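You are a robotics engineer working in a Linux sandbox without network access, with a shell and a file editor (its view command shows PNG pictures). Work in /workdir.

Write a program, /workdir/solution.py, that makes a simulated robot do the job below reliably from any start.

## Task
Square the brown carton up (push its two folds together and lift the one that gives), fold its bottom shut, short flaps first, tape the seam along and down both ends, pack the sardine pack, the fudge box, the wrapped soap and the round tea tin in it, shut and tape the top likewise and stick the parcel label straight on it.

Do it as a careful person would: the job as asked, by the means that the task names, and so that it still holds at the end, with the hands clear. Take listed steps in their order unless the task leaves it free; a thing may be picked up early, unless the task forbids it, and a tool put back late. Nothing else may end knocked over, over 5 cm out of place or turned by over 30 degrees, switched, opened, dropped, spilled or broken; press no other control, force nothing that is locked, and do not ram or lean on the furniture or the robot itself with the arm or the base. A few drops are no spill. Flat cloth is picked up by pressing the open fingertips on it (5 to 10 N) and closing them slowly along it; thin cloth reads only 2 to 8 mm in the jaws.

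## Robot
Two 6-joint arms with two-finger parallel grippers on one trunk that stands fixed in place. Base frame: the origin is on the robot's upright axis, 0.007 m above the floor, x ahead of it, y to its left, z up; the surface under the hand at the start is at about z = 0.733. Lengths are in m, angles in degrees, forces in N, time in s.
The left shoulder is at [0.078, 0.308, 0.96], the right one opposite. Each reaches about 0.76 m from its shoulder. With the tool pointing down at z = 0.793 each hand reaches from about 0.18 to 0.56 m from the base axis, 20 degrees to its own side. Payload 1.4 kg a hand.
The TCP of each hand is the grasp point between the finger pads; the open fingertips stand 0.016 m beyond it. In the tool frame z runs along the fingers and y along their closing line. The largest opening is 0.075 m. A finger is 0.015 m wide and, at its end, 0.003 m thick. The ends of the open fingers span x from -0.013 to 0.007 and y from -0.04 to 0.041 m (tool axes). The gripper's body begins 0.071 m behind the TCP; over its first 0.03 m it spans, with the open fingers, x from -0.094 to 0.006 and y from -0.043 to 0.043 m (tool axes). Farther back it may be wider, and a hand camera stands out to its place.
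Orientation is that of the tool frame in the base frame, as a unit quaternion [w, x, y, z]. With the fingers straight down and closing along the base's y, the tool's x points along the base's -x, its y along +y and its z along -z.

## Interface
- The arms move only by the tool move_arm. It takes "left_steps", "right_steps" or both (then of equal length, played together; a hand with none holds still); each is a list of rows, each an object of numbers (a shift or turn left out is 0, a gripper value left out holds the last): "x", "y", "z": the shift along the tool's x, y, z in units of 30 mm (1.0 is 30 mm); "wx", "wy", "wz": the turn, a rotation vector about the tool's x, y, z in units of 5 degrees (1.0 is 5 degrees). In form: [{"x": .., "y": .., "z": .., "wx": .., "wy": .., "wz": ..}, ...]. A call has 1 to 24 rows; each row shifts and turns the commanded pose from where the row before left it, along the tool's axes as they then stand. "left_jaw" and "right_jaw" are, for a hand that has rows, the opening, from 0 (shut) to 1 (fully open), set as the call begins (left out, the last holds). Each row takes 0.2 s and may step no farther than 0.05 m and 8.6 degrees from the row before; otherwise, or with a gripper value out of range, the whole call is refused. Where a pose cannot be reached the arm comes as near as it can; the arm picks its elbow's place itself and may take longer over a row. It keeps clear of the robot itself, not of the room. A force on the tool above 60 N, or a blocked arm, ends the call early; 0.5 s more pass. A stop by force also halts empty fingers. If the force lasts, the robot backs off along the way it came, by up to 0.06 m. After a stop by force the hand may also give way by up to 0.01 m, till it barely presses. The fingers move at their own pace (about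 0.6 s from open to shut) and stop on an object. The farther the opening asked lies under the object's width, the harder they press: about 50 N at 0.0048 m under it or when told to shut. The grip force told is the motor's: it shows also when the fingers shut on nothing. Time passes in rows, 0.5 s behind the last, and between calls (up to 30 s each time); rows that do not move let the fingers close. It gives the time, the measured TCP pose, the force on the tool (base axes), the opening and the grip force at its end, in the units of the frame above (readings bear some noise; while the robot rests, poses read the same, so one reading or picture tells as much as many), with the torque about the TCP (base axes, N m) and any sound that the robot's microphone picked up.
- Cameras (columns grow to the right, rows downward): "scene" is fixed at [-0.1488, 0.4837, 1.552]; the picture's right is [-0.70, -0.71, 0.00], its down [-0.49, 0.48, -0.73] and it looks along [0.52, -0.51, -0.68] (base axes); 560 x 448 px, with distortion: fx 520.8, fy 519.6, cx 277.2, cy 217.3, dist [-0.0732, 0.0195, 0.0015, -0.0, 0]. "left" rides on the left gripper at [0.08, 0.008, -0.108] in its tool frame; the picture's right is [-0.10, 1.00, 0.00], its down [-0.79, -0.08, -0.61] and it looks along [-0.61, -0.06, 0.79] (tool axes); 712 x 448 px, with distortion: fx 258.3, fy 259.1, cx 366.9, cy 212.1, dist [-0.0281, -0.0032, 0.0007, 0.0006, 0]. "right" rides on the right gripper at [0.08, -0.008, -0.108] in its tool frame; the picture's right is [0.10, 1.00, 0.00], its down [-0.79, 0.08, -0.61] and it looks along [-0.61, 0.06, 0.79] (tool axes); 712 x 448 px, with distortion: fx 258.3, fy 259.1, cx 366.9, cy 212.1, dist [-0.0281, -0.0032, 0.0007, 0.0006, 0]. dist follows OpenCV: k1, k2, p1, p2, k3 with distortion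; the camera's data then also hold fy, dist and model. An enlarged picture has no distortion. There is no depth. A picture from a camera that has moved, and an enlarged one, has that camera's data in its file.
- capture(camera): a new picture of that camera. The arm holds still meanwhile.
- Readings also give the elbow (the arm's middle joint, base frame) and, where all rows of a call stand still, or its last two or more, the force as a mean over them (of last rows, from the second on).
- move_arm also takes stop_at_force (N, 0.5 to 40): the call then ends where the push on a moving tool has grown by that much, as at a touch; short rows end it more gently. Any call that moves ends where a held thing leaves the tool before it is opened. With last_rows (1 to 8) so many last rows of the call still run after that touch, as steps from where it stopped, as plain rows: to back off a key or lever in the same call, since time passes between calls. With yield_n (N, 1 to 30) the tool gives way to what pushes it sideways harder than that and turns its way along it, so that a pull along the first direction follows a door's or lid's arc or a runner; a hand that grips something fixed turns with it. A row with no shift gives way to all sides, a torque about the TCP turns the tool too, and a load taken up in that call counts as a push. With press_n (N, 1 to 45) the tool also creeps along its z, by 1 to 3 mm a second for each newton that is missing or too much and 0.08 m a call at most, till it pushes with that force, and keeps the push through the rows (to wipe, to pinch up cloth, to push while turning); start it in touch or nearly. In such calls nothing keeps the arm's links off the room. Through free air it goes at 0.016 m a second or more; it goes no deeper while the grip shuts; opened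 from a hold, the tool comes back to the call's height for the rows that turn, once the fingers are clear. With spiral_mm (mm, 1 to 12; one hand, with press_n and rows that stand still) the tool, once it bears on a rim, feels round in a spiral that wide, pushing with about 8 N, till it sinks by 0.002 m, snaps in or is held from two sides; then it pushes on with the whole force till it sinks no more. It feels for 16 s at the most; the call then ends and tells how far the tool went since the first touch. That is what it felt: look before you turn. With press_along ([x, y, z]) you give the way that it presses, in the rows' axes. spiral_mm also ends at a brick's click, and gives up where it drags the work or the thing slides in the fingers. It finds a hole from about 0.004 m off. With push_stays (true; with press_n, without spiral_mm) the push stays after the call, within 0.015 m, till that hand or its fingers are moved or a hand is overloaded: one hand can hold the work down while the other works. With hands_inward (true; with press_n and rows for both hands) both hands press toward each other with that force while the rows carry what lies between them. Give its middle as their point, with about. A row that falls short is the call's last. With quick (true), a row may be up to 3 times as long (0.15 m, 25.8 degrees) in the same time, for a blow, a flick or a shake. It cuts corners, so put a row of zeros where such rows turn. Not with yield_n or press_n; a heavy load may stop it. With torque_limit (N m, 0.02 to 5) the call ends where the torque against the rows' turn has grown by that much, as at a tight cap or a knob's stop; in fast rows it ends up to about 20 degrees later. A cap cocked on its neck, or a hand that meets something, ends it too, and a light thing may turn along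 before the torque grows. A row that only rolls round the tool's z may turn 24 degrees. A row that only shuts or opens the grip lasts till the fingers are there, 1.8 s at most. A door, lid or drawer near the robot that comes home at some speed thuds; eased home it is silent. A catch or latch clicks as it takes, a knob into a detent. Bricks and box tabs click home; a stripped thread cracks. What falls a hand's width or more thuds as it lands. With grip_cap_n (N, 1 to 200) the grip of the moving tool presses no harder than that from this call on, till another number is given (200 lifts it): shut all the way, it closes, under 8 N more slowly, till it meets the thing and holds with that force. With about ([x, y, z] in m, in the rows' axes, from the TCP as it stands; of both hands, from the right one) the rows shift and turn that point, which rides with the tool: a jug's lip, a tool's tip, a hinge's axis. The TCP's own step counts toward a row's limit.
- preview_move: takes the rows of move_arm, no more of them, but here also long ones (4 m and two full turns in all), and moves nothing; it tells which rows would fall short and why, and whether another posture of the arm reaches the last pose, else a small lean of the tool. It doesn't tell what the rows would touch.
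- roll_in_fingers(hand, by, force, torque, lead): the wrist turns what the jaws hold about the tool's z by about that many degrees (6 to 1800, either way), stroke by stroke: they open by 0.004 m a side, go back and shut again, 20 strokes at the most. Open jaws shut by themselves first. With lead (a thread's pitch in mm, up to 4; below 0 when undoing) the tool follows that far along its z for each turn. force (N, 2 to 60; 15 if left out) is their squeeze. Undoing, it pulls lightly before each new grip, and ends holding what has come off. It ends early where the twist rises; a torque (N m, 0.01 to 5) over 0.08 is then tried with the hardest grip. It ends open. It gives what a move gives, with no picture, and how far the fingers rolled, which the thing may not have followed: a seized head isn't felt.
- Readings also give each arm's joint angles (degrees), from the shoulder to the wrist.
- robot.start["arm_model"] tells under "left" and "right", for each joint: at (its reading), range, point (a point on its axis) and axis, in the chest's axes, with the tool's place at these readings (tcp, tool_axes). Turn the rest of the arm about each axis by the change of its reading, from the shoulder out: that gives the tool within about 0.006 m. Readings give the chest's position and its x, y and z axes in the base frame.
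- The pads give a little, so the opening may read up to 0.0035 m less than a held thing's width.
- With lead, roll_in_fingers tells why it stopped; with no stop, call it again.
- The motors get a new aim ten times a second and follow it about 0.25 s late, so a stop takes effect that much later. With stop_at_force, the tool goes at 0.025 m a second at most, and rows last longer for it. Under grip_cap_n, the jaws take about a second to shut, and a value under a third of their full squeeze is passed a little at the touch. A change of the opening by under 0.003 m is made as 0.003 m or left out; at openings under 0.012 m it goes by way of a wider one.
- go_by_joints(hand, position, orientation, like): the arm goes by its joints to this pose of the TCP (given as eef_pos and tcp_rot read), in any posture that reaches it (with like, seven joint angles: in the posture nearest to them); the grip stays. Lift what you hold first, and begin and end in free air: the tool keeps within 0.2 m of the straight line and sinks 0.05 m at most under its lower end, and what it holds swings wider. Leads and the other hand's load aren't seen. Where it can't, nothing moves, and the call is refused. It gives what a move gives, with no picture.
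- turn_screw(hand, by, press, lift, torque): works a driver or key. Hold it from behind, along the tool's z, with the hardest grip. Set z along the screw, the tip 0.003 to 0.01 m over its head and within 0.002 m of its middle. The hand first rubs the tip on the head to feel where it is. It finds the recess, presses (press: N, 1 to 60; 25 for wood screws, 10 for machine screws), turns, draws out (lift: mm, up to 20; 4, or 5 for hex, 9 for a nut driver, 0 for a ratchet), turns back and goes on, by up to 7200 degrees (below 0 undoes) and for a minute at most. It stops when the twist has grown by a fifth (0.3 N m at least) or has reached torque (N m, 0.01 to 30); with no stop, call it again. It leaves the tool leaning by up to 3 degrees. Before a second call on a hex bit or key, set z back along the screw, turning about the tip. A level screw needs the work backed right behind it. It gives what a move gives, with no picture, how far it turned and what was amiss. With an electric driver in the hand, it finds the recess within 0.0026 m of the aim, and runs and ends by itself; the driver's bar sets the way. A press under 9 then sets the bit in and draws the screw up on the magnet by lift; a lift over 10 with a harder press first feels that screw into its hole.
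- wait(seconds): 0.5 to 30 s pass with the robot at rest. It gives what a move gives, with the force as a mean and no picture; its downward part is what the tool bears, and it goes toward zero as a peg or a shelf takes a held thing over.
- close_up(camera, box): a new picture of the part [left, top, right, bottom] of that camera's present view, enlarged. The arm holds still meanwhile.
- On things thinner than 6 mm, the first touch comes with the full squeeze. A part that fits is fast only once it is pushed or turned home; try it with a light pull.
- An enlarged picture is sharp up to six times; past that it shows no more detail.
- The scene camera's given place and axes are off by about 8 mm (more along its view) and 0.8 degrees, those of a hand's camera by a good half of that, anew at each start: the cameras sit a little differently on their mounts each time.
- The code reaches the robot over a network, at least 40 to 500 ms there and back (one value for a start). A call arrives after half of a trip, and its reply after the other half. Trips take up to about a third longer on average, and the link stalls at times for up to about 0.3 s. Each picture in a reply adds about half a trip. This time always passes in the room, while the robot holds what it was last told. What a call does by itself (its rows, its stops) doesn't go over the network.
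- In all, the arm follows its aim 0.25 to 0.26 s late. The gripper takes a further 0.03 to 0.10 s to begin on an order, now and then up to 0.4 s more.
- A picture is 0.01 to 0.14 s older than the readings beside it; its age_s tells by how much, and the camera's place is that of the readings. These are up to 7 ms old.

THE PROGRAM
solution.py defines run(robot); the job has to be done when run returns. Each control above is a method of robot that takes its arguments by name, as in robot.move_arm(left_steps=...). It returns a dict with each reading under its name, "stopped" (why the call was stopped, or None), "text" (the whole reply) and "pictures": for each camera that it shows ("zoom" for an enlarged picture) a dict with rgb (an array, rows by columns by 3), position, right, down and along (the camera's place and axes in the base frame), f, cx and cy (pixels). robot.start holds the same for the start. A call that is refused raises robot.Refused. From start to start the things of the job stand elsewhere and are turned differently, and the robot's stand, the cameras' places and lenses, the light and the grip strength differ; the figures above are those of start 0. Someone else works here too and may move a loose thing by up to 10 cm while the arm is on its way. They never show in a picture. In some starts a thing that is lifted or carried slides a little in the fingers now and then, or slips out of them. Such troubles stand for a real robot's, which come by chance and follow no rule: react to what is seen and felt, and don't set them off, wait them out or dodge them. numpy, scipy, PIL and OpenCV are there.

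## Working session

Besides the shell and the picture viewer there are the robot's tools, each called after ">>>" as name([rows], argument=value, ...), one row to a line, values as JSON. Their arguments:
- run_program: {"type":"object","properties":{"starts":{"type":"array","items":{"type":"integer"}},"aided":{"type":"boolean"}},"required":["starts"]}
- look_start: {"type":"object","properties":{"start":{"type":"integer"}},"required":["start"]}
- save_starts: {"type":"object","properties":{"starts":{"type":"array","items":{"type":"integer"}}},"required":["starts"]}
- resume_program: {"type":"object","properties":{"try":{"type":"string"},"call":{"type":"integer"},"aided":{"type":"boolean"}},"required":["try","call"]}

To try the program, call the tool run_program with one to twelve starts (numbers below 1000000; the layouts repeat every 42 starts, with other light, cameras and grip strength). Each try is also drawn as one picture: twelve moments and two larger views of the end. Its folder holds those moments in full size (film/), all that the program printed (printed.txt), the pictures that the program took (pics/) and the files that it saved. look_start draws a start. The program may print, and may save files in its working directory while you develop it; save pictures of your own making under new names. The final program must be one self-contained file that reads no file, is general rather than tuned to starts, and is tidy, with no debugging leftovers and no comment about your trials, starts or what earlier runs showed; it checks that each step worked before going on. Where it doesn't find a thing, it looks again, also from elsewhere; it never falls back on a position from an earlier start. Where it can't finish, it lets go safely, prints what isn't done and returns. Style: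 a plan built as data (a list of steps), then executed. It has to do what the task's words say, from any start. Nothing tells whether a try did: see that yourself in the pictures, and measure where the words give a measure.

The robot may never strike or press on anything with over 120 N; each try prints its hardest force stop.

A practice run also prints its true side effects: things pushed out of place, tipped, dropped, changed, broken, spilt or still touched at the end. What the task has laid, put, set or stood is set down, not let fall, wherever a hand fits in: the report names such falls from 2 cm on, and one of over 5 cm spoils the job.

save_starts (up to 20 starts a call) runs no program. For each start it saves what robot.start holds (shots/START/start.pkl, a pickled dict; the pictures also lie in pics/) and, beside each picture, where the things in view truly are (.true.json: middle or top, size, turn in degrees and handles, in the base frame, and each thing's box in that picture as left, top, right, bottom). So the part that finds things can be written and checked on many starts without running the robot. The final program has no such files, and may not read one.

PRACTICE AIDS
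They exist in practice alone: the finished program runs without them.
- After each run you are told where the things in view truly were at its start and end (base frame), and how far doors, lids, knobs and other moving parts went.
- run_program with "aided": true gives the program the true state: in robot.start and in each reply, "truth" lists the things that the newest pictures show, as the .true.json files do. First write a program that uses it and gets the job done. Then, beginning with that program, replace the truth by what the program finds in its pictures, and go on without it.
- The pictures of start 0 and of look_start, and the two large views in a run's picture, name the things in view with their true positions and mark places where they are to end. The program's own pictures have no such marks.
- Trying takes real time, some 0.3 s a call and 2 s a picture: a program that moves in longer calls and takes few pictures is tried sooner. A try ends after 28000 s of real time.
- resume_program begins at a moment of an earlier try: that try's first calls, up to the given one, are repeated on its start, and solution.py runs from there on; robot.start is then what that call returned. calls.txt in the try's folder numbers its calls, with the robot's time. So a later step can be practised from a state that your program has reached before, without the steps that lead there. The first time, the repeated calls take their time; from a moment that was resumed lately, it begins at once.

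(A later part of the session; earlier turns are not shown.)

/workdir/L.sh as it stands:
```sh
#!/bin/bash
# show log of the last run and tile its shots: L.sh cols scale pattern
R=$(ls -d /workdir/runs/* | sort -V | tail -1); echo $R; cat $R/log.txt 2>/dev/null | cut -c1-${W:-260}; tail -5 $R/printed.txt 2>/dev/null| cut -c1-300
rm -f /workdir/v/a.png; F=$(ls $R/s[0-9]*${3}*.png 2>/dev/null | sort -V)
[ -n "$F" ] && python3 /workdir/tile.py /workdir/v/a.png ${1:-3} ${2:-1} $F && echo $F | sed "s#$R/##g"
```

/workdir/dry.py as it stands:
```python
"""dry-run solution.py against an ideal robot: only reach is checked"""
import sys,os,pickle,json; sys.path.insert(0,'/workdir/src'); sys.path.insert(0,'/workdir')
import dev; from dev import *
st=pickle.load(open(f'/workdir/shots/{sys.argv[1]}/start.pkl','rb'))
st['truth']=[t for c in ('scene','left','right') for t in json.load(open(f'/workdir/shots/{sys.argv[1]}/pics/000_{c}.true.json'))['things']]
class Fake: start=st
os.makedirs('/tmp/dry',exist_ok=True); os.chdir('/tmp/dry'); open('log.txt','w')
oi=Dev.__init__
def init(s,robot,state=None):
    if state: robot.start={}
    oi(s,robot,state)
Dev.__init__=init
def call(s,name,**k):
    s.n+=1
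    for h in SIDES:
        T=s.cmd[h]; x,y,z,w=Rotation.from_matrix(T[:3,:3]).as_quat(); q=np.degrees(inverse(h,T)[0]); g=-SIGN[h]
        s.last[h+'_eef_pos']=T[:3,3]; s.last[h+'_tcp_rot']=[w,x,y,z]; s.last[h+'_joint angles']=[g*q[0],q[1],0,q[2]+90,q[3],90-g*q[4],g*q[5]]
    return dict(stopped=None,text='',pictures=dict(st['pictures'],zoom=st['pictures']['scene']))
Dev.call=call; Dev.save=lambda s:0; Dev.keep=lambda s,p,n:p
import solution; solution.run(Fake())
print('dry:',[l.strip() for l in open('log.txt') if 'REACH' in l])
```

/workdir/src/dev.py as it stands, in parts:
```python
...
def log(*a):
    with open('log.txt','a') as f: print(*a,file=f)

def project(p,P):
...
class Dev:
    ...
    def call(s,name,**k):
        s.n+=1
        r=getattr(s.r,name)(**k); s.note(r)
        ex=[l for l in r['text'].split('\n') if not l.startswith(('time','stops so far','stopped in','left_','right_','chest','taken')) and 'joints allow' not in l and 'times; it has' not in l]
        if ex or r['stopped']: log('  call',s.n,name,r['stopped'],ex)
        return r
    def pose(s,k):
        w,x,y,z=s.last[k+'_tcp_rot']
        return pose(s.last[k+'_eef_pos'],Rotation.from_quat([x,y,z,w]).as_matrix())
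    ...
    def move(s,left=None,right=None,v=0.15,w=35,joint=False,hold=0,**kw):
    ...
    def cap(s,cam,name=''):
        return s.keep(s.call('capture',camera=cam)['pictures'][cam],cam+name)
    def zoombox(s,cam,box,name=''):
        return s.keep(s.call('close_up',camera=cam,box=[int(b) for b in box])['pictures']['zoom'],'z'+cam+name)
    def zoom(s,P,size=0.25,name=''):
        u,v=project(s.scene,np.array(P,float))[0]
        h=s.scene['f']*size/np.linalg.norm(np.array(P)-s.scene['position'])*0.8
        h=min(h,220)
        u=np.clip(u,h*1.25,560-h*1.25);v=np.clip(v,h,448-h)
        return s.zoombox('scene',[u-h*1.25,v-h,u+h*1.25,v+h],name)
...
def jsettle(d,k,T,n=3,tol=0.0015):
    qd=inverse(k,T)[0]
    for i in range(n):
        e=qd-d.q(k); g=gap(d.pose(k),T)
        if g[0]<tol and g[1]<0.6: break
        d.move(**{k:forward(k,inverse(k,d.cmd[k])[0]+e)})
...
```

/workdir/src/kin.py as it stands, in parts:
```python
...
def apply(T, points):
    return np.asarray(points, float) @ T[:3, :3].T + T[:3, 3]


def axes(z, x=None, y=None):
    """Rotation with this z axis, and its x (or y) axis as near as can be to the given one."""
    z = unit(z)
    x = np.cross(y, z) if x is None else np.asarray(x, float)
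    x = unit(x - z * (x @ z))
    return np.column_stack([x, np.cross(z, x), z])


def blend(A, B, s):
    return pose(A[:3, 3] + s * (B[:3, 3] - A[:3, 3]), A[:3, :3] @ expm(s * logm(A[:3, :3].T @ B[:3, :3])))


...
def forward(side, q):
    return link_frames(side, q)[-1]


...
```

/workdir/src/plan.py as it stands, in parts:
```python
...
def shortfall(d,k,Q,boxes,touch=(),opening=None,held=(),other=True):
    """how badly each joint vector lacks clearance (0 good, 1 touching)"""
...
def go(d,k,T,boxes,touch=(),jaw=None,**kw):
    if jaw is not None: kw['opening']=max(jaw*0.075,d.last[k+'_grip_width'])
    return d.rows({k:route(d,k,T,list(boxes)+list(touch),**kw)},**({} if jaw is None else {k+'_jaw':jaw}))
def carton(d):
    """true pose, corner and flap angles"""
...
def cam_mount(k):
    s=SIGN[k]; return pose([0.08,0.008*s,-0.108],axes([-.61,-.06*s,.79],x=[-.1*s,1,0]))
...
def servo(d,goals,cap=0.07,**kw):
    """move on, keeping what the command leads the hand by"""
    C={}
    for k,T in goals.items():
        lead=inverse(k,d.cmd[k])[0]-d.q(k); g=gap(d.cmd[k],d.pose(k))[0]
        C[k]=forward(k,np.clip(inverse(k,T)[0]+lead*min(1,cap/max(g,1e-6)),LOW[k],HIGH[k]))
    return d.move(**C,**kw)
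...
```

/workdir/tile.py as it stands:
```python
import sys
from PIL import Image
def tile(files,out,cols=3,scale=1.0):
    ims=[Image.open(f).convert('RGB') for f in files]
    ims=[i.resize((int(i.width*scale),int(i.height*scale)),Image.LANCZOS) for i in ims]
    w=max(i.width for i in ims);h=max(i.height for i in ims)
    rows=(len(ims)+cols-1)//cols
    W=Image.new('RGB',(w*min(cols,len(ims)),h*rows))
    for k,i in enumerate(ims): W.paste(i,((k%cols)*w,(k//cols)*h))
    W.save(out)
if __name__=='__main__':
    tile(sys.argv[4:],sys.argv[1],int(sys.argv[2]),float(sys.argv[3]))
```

View /workdir/v/a.png

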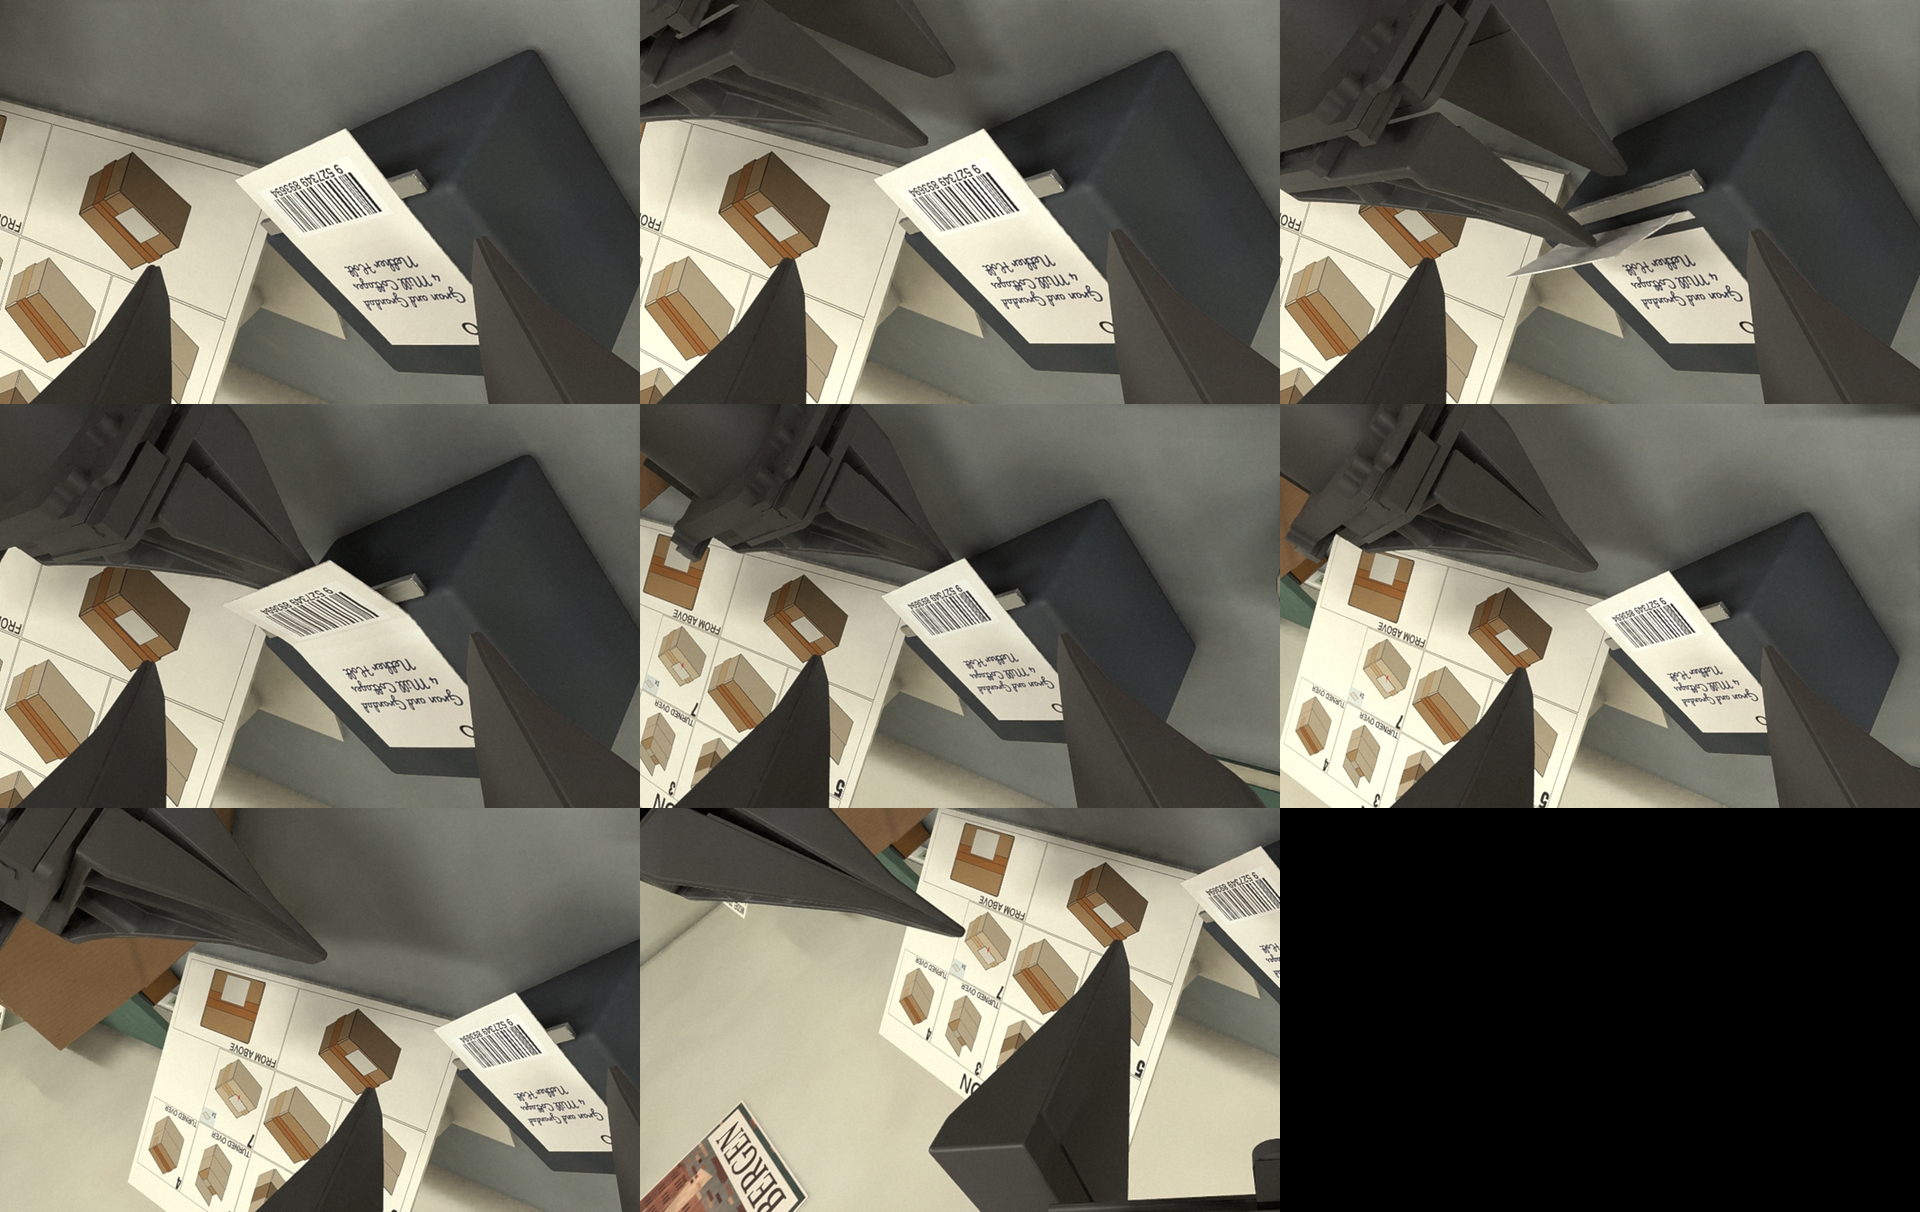

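```bash
cd /workdir && cat > solution.py <<'E'
import sys; sys.path.insert(0,'/workdir/src')
from tp import *
def run(robot):
    d=Dev(robot,'043_start9/st258.pkl'); L=d.L
    p=d.call('capture',camera='left')['pictures']['left']
    def look(P=apply(L,[-.03,0,0]),s=130):
        u,v=project(p,P)[0]; v=np.clip(v,s*.63,448-s*.63); u=np.clip(u,s,712-s); d.zoombox('left',[u-s,v-s*.63,u+s,v+s*.63])
    R=L[:3,:3]@rot(Z,-10)@rot(Y,10)@axes(X,y=Z); T=[tip(apply(L,[u,0,0.008]),R) for u in (-.11,-.045)]
    d.move(right=T[0],right_jaw=0.8); jsettle(d,'right',T[0]); servo(d,{'right':blend(T[0],T[1],.6)}); servo(d,{'right':T[1]}); sh(d,'right'); look()
    d.jaw('right',0,4); sh(d,'right'); look()
    for u,h in ((-.05,.02),(-.06,.035),(-.08,.05),(-.11,.06),(-.12,.1)):
        servo(d,{'right':tip(apply(L,[u,0,h]),R)},v=0.04); sh(d,'right'); log(d.T['parcel label'],d.T['label feeder']['centre'])
        if h>.02: look(apply(d.pose('right'),[0,0,.04]),170)
E
```

```text
(no output)
```

>>> resume_program(try="043_start9", call=258, aided=true)

```text
start 9: the program ran to its end; ended at 455 s after 19 calls; force stops 0; side effects: gift label is still touched; picture: runs/044_start9/film.png
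truly, at the start (base frame, m): brown carton middle [0.442, -0.023, 0.742], turned -98.0 degrees; sardine pack middle [0.343, 0.222, 0.754], turned -174.0 degrees; brown carton inside top [0.398, -0.016, 0.829], turned -98.0 degrees; fudge box middle [0.32, 0.341, 0.76], turned 26.0 degrees; wrapped soap middle [0.438, 0.256, 0.755], turned -89.0 degrees; round tea tin middle [0.519, 0.308, 0.76], turned -158.0 degrees; parcel label middle [0.58, 0.167, 0.815], turned -56.0 degrees; brown carton front bottom flap middle [0.349, -0.01, 0.742], turned to 0.0 degrees (shut 90.0, open 0.0); brown carton left bottom flap middle [0.358, 0.025, 0.749], turned to 0.0 degrees (shut 90.0, open 0.0); brown carton back bottom flap middle [0.325, -0.178, 0.752], turned to 0.0 degrees (shut 90.0, open 0.0); brown carton right bottom flap middle [0.324, -0.213, 0.745], turned to -0.0 degrees (shut 90.0, open 0.0); brown carton left wall middle [0.447, 0.012, 0.749], turned to 2.0 degrees (shut 90.0, open 0.0); brown carton back wall middle [0.418, -0.191, 0.752], turned to 178.0 degrees (shut 90.0, open 0.0); brown carton right wall middle [0.413, -0.226, 0.745], turned to 2.0 degrees (shut 90.0, open 0.0); label feeder middle [0.601, 0.181, 0.778], turned -56.0 degrees; brown carton front top flap middle [0.535, -0.036, 0.742], turned to 0.0 degrees (shut 90.0, open 0.0)
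truly, at the end (base frame, m): brown carton middle [0.499, -0.128, 0.793], turned -50.0 degrees; sardine pack middle [0.343, 0.222, 0.754], turned -174.0 degrees; fudge box middle [0.32, 0.341, 0.76], turned 26.0 degrees; wrapped soap middle [0.438, 0.256, 0.755], turned -89.0 degrees; round tea tin middle [0.519, 0.308, 0.76], turned -158.0 degrees; parcel label middle [0.518, 0.121, 0.897], turned -56.0 degrees; label feeder middle [0.602, 0.183, 0.778], turned -56.0 degrees; brown carton left top flap middle [0.355, -0.09, 0.883], turned to 1.5 degrees (shut 90.0, open 0.0); brown carton front top flap middle [0.497, -0.129, 0.886], turned to 3.2 degrees (shut 90.0, open 0.0); brown carton left wall middle [0.354, -0.089, 0.793], turned to 89.5 degrees (shut 90.0, open 0.0); brown carton left bottom flap middle [0.382, -0.123, 0.746], turned to 89.8 degrees (shut 90.0, open 0.0); brown carton front bottom flap middle [0.465, -0.155, 0.742], turned to 90.0 degrees (shut 90.0, open 0.0); brown carton back top flap middle [0.369, -0.237, 0.886], turned to 5.1 degrees (shut 90.0, open 0.0); carton leaflet middle [0.726, -0.145, 0.873], turned -90.0 degrees; brown carton back wall middle [0.366, -0.239, 0.793], turned to 90.5 degrees (shut 90.0, open 0.0); brown carton right top flap middle [0.51, -0.277, 0.883], turned to -0.1 degrees (shut 90.0, open 0.0)
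truly, parts that move: brown carton front bottom flap turns from 90 (shut) to 0 (open) degrees: 0 at the start, 0 to 90 on the way, 90 at the end; brown carton left bottom flap turns from 90 (shut) to 0 (open) degrees: 0 at the start, 0 to 89.8 on the way, 89.8 at the end; brown carton back bottom flap turns from 90 (shut) to 0 (open) degrees: 0 at the start, 0 to 90.1 on the way, 90.1 at the end; brown carton right bottom flap turns from 90 (shut) to 0 (open) degrees: -0 at the start, -0 to 89.9 on the way, 89.8 at the end; brown carton left wall turns from 90 (shut) to 0 (open) degrees: 2 at the start, 2 to 89.5 on the way, 89.5 at the end; brown carton back wall turns from 90 (shut) to 0 (open) degrees: 178 at the start, 90.5 to 178 on the way, 90.5 at the end; brown carton right wall turns from 90 (shut) to 0 (open) degrees: 2 at the start, 2 to 89.5 on the way, 89.5 at the end; brown carton front top flap turns from 90 (shut) to 0 (open) degrees: 0 at the start, 0 to 3.2 on the way, 3.2 at the end
```

```bash
cd /workdir && W=200 ./L.sh 3 0.8 | sed 's/array//g; s/corner.*top/top/' | tail -16
```

```text
/workdir/runs/044_start9
265  r tip [540. 141. 815.] dq [ 0.2  0.5 -0.1 -1.9 -0.3  0.5] felt [-2.1 -1.4  1.6] F [-6.5, -4.9, 5.0] w 0.0605
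267  r tip [544. 144. 831.] dq [ 0.1  0.6 -0.8 -4.9 -0.2  0.6] felt [-1.3 -0.9  3.1] F [-6.2, -4.6, 4.2] w 0.0003
269  r tip [544. 144. 832.] dq [ 0.1  2.8 -3.5 -5.7 -0.2  0.7] felt [10.3  9.6  0.7] F [6.5, 8.3, -4.7] w 0.0003
{'name': 'parcel label', 'centre': [0.581, 0.168, 0.82], 'size': [0.076, 0.114, 0.0], 'yaw': -56.0, 'tilt': 0, 'foot_top_z': [0.815, 0.824], 'n': 269} [0.602, 0.183, 0.778]
270  r tip [522. 123. 810.] dq [-0.1  4.3 -2.1 -2.1 -0.1  0.7] felt [11.6 10.2 -4.2] F [4.2, 5.5, -6.6] w 0.0003
{'name': 'parcel label', 'centre': [0.544, 0.138, 0.82], 'size': [0.076, 0.114, 0.0], 'yaw': -56.0, 'tilt': 59, 'foot_top_z': [0.787, 0.854], 'n': 270} [0.602, 0.183, 0.778]
272  r tip [514. 119. 852.] dq [-0.5  4.3 -2.2  0.8  0.5  0.3] felt [16.  13.2 -6.3] F [5.6, 5.2, -4.9] w 0.0003
{'name': 'parcel label', 'centre': [0.552, 0.141, 0.829], 'size': [0.076, 0.114, 0.0], 'yaw': -56.0, 'tilt': 14, 'foot_top_z': [0.815, 0.843], 'n': 272} [0.602, 0.183, 0.778]
274  r tip [490. 103. 872.] dq [-0.8  4.3 -2.   0.9  1.1 -0.3] felt [16.  12.5 -5.5] F [5.1, 3.8, -5.6] w 0.0003
{'name': 'parcel label', 'centre': [0.525, 0.123, 0.839], 'size': [0.076, 0.114, 0.0], 'yaw': -56.0, 'tilt': 27, 'foot_top_z': [0.815, 0.862], 'n': 274} [0.602, 0.183, 0.778]
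276  r tip [481. 100. 931.] dq [-0.8  3.9 -1.7 -2.3  1.  -0.9] felt [13.4 10.3 -1.8] F [4.9, 3.8, -4.9] w 0.0003
{'name': 'parcel label', 'centre': [0.518, 0.121, 0.9], 'size': [0.076, 0.114, 0.0], 'yaw': -56.0, 'tilt': 25, 'foot_top_z': [0.879, 0.92], 'n': 276} [0.602, 0.183, 0.778]
s266_zleft.png s268_zleft.png s271_zleft.png s273_zleft.png s275_zleft.png s277_zleft.png
```

View /workdir/v/a.png

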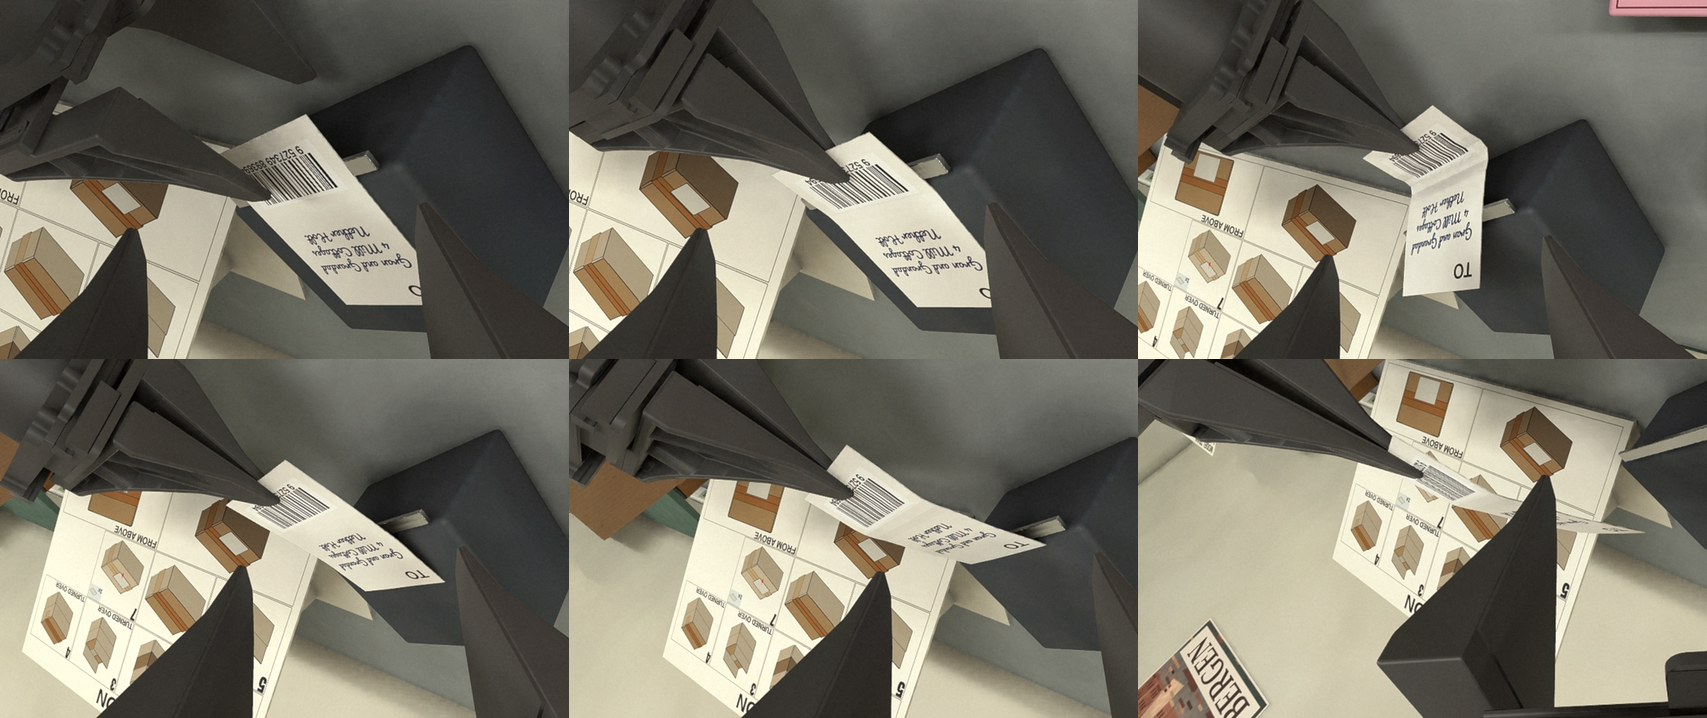

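```bash
cd /workdir
cat > solution.py <<'E'
import sys; sys.path.insert(0,'/workdir/src')
from tp import *
def run(robot):
    d=Dev(robot); t=d.T['brown carton']; d.zt=t['centre'][2]-0.002; C=pose(t['centre'],rot(Z,t['yaw']+90)); mid=apply(C,[0,-0.07,0])
    W=[(pose([0.5,-0.2,d.zt]),(0.5,0.7,0.07)),(pose([0.88,-0.2,d.zt]),(0.22,0.5,0.27))]
    rng=np.random.default_rng(1); park=lambda k:forward(k,np.radians([SIGN[k]*60,-35,15,75,0,0]))
    d.move(left=park('left'),right=park('right'),joint=True); d.cap('scene'); d.zoom(mid,0.35)
    for k in SIDES:
        Q=rng.uniform(np.radians([-90,-60,-65,-75,-70,-108]),np.radians([90,85,70,78,70,108]),(60000,6)); Cam=forward(k,Q)@cam_mount(k)
        v=np.einsum('nij,ni->nj',Cam[:,:3,:3],mid-Cam[:,:3,3]); r=np.linalg.norm(v,axis=1)
        Q=Q[(v[:,2]>0)&(np.abs(v[:,0]/v[:,2])<.4)&(np.abs(v[:,1]/v[:,2]+.3)<.2)&(r>.26)&(r<.5)&((Cam[:,2,3]-d.zt)/r>.5)]
        Q=Q[shortfall(d,k,Q,W)==0]; S=[Q[0]]
        for i in range(23): S.append(Q[np.argmax(np.min([np.linalg.norm(Q-s,axis=1) for s in S],0))])
        log(k,len(Q))
        while S:
            q=S.pop(int(np.argmin([np.linalg.norm(s-d.q(k)) for s in S]))); go(d,k,forward(k,q),W); d.cap(k)
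        go(d,k,park(k),W)
E
python3 dry.py 9; cat /tmp/dry/log.txt
```

```text
dry: []
left 138
right 235
```

>>> run_program(starts=[9,11,16], aided=true)

```text
start 9: the program ran to its end; ended at 133 s after 101 calls; force stops 0; side effects: none; picture: runs/045_start9/film.png
truly, at the start (base frame, m): brown carton middle [0.442, -0.023, 0.742], turned -98.0 degrees; sardine pack middle [0.343, 0.222, 0.754], turned -174.0 degrees; brown carton inside top [0.398, -0.016, 0.829], turned -98.0 degrees; fudge box middle [0.32, 0.341, 0.76], turned 26.0 degrees; wrapped soap middle [0.438, 0.256, 0.755], turned -89.0 degrees; round tea tin middle [0.519, 0.308, 0.76], turned -158.0 degrees; parcel label middle [0.58, 0.167, 0.815], turned -56.0 degrees; brown carton front bottom flap middle [0.349, -0.01, 0.742], turned to 0.0 degrees (shut 90.0, open 0.0); brown carton left bottom flap middle [0.358, 0.025, 0.749], turned to 0.0 degrees (shut 90.0, open 0.0); brown carton back bottom flap middle [0.325, -0.178, 0.752], turned to 0.0 degrees (shut 90.0, open 0.0); brown carton right bottom flap middle [0.324, -0.213, 0.745], turned to -0.0 degrees (shut 90.0, open 0.0); brown carton left wall middle [0.447, 0.012, 0.749], turned to 2.0 degrees (shut 90.0, open 0.0); brown carton back wall middle [0.418, -0.191, 0.752], turned to 178.0 degrees (shut 90.0, open 0.0); brown carton right wall middle [0.413, -0.226, 0.745], turned to 2.0 degrees (shut 90.0, open 0.0); label feeder middle [0.601, 0.181, 0.778], turned -56.0 degrees; brown carton front top flap middle [0.535, -0.036, 0.742], turned to 0.0 degrees (shut 90.0, open 0.0)
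truly, at the end (base frame, m): brown carton middle [0.442, -0.023, 0.742], turned -98.0 degrees; sardine pack middle [0.343, 0.222, 0.754], turned -174.0 degrees; brown carton inside top [0.398, -0.016, 0.829], turned -98.0 degrees; fudge box middle [0.32, 0.341, 0.76], turned 26.0 degrees; wrapped soap middle [0.438, 0.256, 0.755], turned -89.0 degrees; round tea tin middle [0.519, 0.308, 0.76], turned -158.0 degrees; parcel label middle [0.58, 0.167, 0.815], turned -56.0 degrees; brown carton right bottom flap middle [0.324, -0.213, 0.745], turned to -0.0 degrees (shut 90.0, open 0.0); brown carton back bottom flap middle [0.325, -0.178, 0.752], turned to 0.0 degrees (shut 90.0, open 0.0); brown carton right wall middle [0.413, -0.226, 0.745], turned to 2.0 degrees (shut 90.0, open 0.0); brown carton back wall middle [0.418, -0.191, 0.752], turned to 178.0 degrees (shut 90.0, open 0.0); brown carton right top flap middle [0.503, -0.238, 0.745], turned to -0.0 degrees (shut 90.0, open 0.0); brown carton back top flap middle [0.511, -0.204, 0.752], turned to 0.0 degrees (shut 90.0, open 0.0); brown carton front bottom flap middle [0.349, -0.01, 0.742], turned to 0.0 degrees (shut 90.0, open 0.0)
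truly, parts that move: brown carton front bottom flap turns from 90 (shut) to 0 (open) degrees: 0 at the start, 0 to 0 on the way, 0 at the end; brown carton left bottom flap turns from 90 (shut) to 0 (open) degrees: 0 at the start, 0 to 0 on the way, 0 at the end; brown carton back bottom flap turns from 90 (shut) to 0 (open) degrees: 0 at the start, 0 to 0 on the way, 0 at the end; brown carton right bottom flap turns from 90 (shut) to 0 (open) degrees: -0 at the start, -0 to -0 on the way, -0 at the end; brown carton left wall turns from 90 (shut) to 0 (open) degrees: 2 at the start, 2 to 2 on the way, 2 at the end; brown carton back wall turns from 90 (shut) to 0 (open) degrees: 178 at the start, 178 to 178 on the way, 178 at the end; brown carton right wall turns from 90 (shut) to 0 (open) degrees: 2 at the start, 2 to 2 on the way, 2 at the end; brown carton front top flap turns from 90 (shut) to 0 (open) degrees: 0 at the start, 0 to 0 on the way, 0 at the end

start 11: the program crashed; ended at 0 s after 0 calls; force stops 0; side effects: none; picture: runs/045_start11/film.png
truly, at the start (base frame, m): sardine pack middle [0.382, 0.255, 0.746], turned -39.0 degrees; brown carton inside top [0.455, -0.103, 0.82], turned -84.0 degrees; fudge box middle [0.406, 0.13, 0.75], turned -41.0 degrees; wrapped soap middle [0.509, 0.232, 0.745], turned 94.0 degrees; round tea tin middle [0.312, 0.078, 0.751], turned 33.0 degrees; parcel label middle [0.598, 0.173, 0.807], turned -84.0 degrees; brown carton left bottom flap middle [0.406, -0.072, 0.741], turned to 0.0 degrees (shut 90.0, open 0.0); brown carton front bottom flap middle [0.406, -0.108, 0.734], turned to 0.0 degrees (shut 90.0, open 0.0); brown carton left wall middle [0.496, -0.063, 0.741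], turned to 2.0 degrees (shut 90.0, open 0.0); brown carton back bottom flap middle [0.423, -0.277, 0.744], turned to 0.0 degrees (shut 90.0, open 0.0); brown carton right bottom flap middle [0.43, -0.311, 0.737], turned to -0.0 degrees (shut 90.0, open 0.0); brown carton back wall middle [0.516, -0.267, 0.744], turned to 178.0 degrees (shut 90.0, open 0.0); brown carton left top flap middle [0.585, -0.054, 0.741], turned to 0.0 degrees (shut 90.0, open 0.0); brown carton front top flap middle [0.592, -0.089, 0.734], turned to 0.0 degrees (shut 90.0, open 0.0); brown carton right wall middle [0.519, -0.303, 0.737], turned to 2.0 degrees (shut 90.0, open 0.0); label feeder middle [0.624, 0.175, 0.769], turned -84.0 degrees
truly, at the end (base frame, m): sardine pack middle [0.382, 0.255, 0.746], turned -39.0 degrees; brown carton inside top [0.455, -0.103, 0.82], turned -84.0 degrees; fudge box middle [0.406, 0.13, 0.75], turned -41.0 degrees; wrapped soap middle [0.509, 0.232, 0.745], turned 94.0 degrees; round tea tin middle [0.312, 0.078, 0.751], turned 33.0 degrees; parcel label middle [0.598, 0.173, 0.807], turned -84.0 degrees; brown carton left bottom flap middle [0.406, -0.072, 0.741], turned to 0.0 degrees (shut 90.0, open 0.0); brown carton front bottom flap middle [0.406, -0.108, 0.734], turned to 0.0 degrees (shut 90.0, open 0.0); brown carton left wall middle [0.496, -0.063, 0.741], turned to 2.0 degrees (shut 90.0, open 0.0); brown carton back bottom flap middle [0.423, -0.277, 0.744], turned to 0.0 degrees (shut 90.0, open 0.0); brown carton right bottom flap middle [0.43, -0.311, 0.737], turned to -0.0 degrees (shut 90.0, open 0.0); brown carton back wall middle [0.516, -0.267, 0.744], turned to 178.0 degrees (shut 90.0, open 0.0); brown carton left top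 flap middle [0.585, -0.054, 0.741], turned to 0.0 degrees (shut 90.0, open 0.0); brown carton front top flap middle [0.592, -0.089, 0.734], turned to 0.0 degrees (shut 90.0, open 0.0); brown carton right wall middle [0.519, -0.303, 0.737], turned to 2.0 degrees (shut 90.0, open 0.0); label feeder middle [0.624, 0.175, 0.769], turned -84.0 degrees
truly, parts that move: brown carton left bottom flap turns from 90 (shut) to 0 (open) degrees: 0 at the start, 0 to 0 on the way, 0 at the end; brown carton front bottom flap turns from 90 (shut) to 0 (open) degrees: 0 at the start, 0 to 0 on the way, 0 at the end; brown carton left wall turns from 90 (shut) to 0 (open) degrees: 2 at the start, 2 to 2 on the way, 2 at the end; brown carton back bottom flap turns from 90 (shut) to 0 (open) degrees: 0 at the start, 0 to 0 on the way, 0 at the end; brown carton right bottom flap turns from 90 (shut) to 0 (open) degrees: -0 at the start, -0 to -0 on the way, -0 at the end; brown carton back wall turns from 90 (shut) to 0 (open) degrees: 178 at the start, 178 to 178 on the way, 178 at the end; brown carton left top flap turns from 90 (shut) to 0 (open) degrees: 0 at the start, 0 to 0 on the way, 0 at the end; brown carton front top flap turns from 90 (shut) to 0 (open) degrees: 0 at the start, 0 to 0 on the way, 0 at the end
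Traceback (most recent call last):
  File "solution.py", line 4, in run
    d=Dev(robot); t=d.T['brown carton']; d.zt=t['centre'][2]-0.002; C=pose(t['centre'],rot(Z,t['yaw']+90)); mid=apply(C,[0,-0.07,0])
                    ~~~^^^^^^^^^^^^^^^^
KeyError: 'brown carton'

start 16: the program ran to its end; ended at 136 s after 103 calls; force stops 0; side effects: none; picture: runs/045_start16/film.png
truly, at the start (base frame, m): brown carton middle [0.51, -0.19, 0.737], turned -122.0 degrees; sardine pack middle [0.457, 0.212, 0.749], turned 99.0 degrees; brown carton inside top [0.472, -0.166, 0.823], turned -122.0 degrees; fudge box middle [0.393, 0.086, 0.754], turned 1.0 degrees; wrapped soap middle [0.565, 0.269, 0.749], turned -67.0 degrees; round tea tin middle [0.524, 0.028, 0.754], turned 166.0 degrees; parcel label middle [0.653, 0.109, 0.81], turned -82.0 degrees; brown carton back bottom flap middle [0.341, -0.285, 0.746], turned to 0.0 degrees (shut 90.0, open 0.0); brown carton right bottom flap middle [0.325, -0.317, 0.74], turned to -0.0 degrees (shut 90.0, open 0.0); brown carton front bottom flap middle [0.43, -0.14, 0.737], turned to 0.0 degrees (shut 90.0, open 0.0); brown carton left bottom flap middle [0.451, -0.113, 0.744], turned to 0.0 degrees (shut 90.0, open 0.0); brown carton back wall middle [0.42, -0.334, 0.746], turned to 178.0 degrees (shut 90.0, open 0.0); brown carton left wall middle [0.528, -0.16, 0.744], turned to 2.0 degrees (shut 90.0, open 0.0); brown carton back top flap middle [0.5, -0.383, 0.746], turned to 0.0 degrees (shut 90.0, open 0.0); brown carton front top flap middle [0.589, -0.239, 0.737], turned to 0.0 degrees (shut 90.0, open 0.0); brown carton left top flap middle [0.605, -0.207, 0.744], turned to 0.0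 degrees (shut 90.0, open 0.0)
truly, at the end (base frame, m): brown carton middle [0.51, -0.19, 0.737], turned -122.0 degrees; sardine pack middle [0.457, 0.212, 0.749], turned 99.0 degrees; brown carton inside top [0.472, -0.166, 0.823], turned -122.0 degrees; fudge box middle [0.393, 0.086, 0.754], turned 1.0 degrees; wrapped soap middle [0.565, 0.269, 0.749], turned -67.0 degrees; round tea tin middle [0.524, 0.028, 0.754], turned 166.0 degrees; parcel label middle [0.653, 0.109, 0.81], turned -82.0 degrees; brown carton right bottom flap middle [0.325, -0.317, 0.74], turned to -0.0 degrees (shut 90.0, open 0.0); brown carton back bottom flap middle [0.341, -0.285, 0.746], turned to 0.0 degrees (shut 90.0, open 0.0)
truly, parts that move: brown carton back bottom flap turns from 90 (shut) to 0 (open) degrees: 0 at the start, 0 to 0 on the way, 0 at the end; brown carton right bottom flap turns from 90 (shut) to 0 (open) degrees: -0 at the start, -0 to -0 on the way, -0 at the end; brown carton front bottom flap turns from 90 (shut) to 0 (open) degrees: 0 at the start, 0 to 0 on the way, 0 at the end; brown carton left bottom flap turns from 90 (shut) to 0 (open) degrees: 0 at the start, 0 to 0 on the way, 0 at the end; brown carton back wall turns from 90 (shut) to 0 (open) degrees: 178 at the start, 178 to 178 on the way, 178 at the end; brown carton left wall turns from 90 (shut) to 0 (open) degrees: 2 at the start, 2 to 2 on the way, 2 at the end; brown carton back top flap turns from 90 (shut) to 0 (open) degrees: 0 at the start, 0 to 0 on the way, 0 at the end; brown carton front top flap turns from 90 (shut) to 0 (open) degrees: 0 at the start, 0 to 0 on the way, 0 at the end
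```

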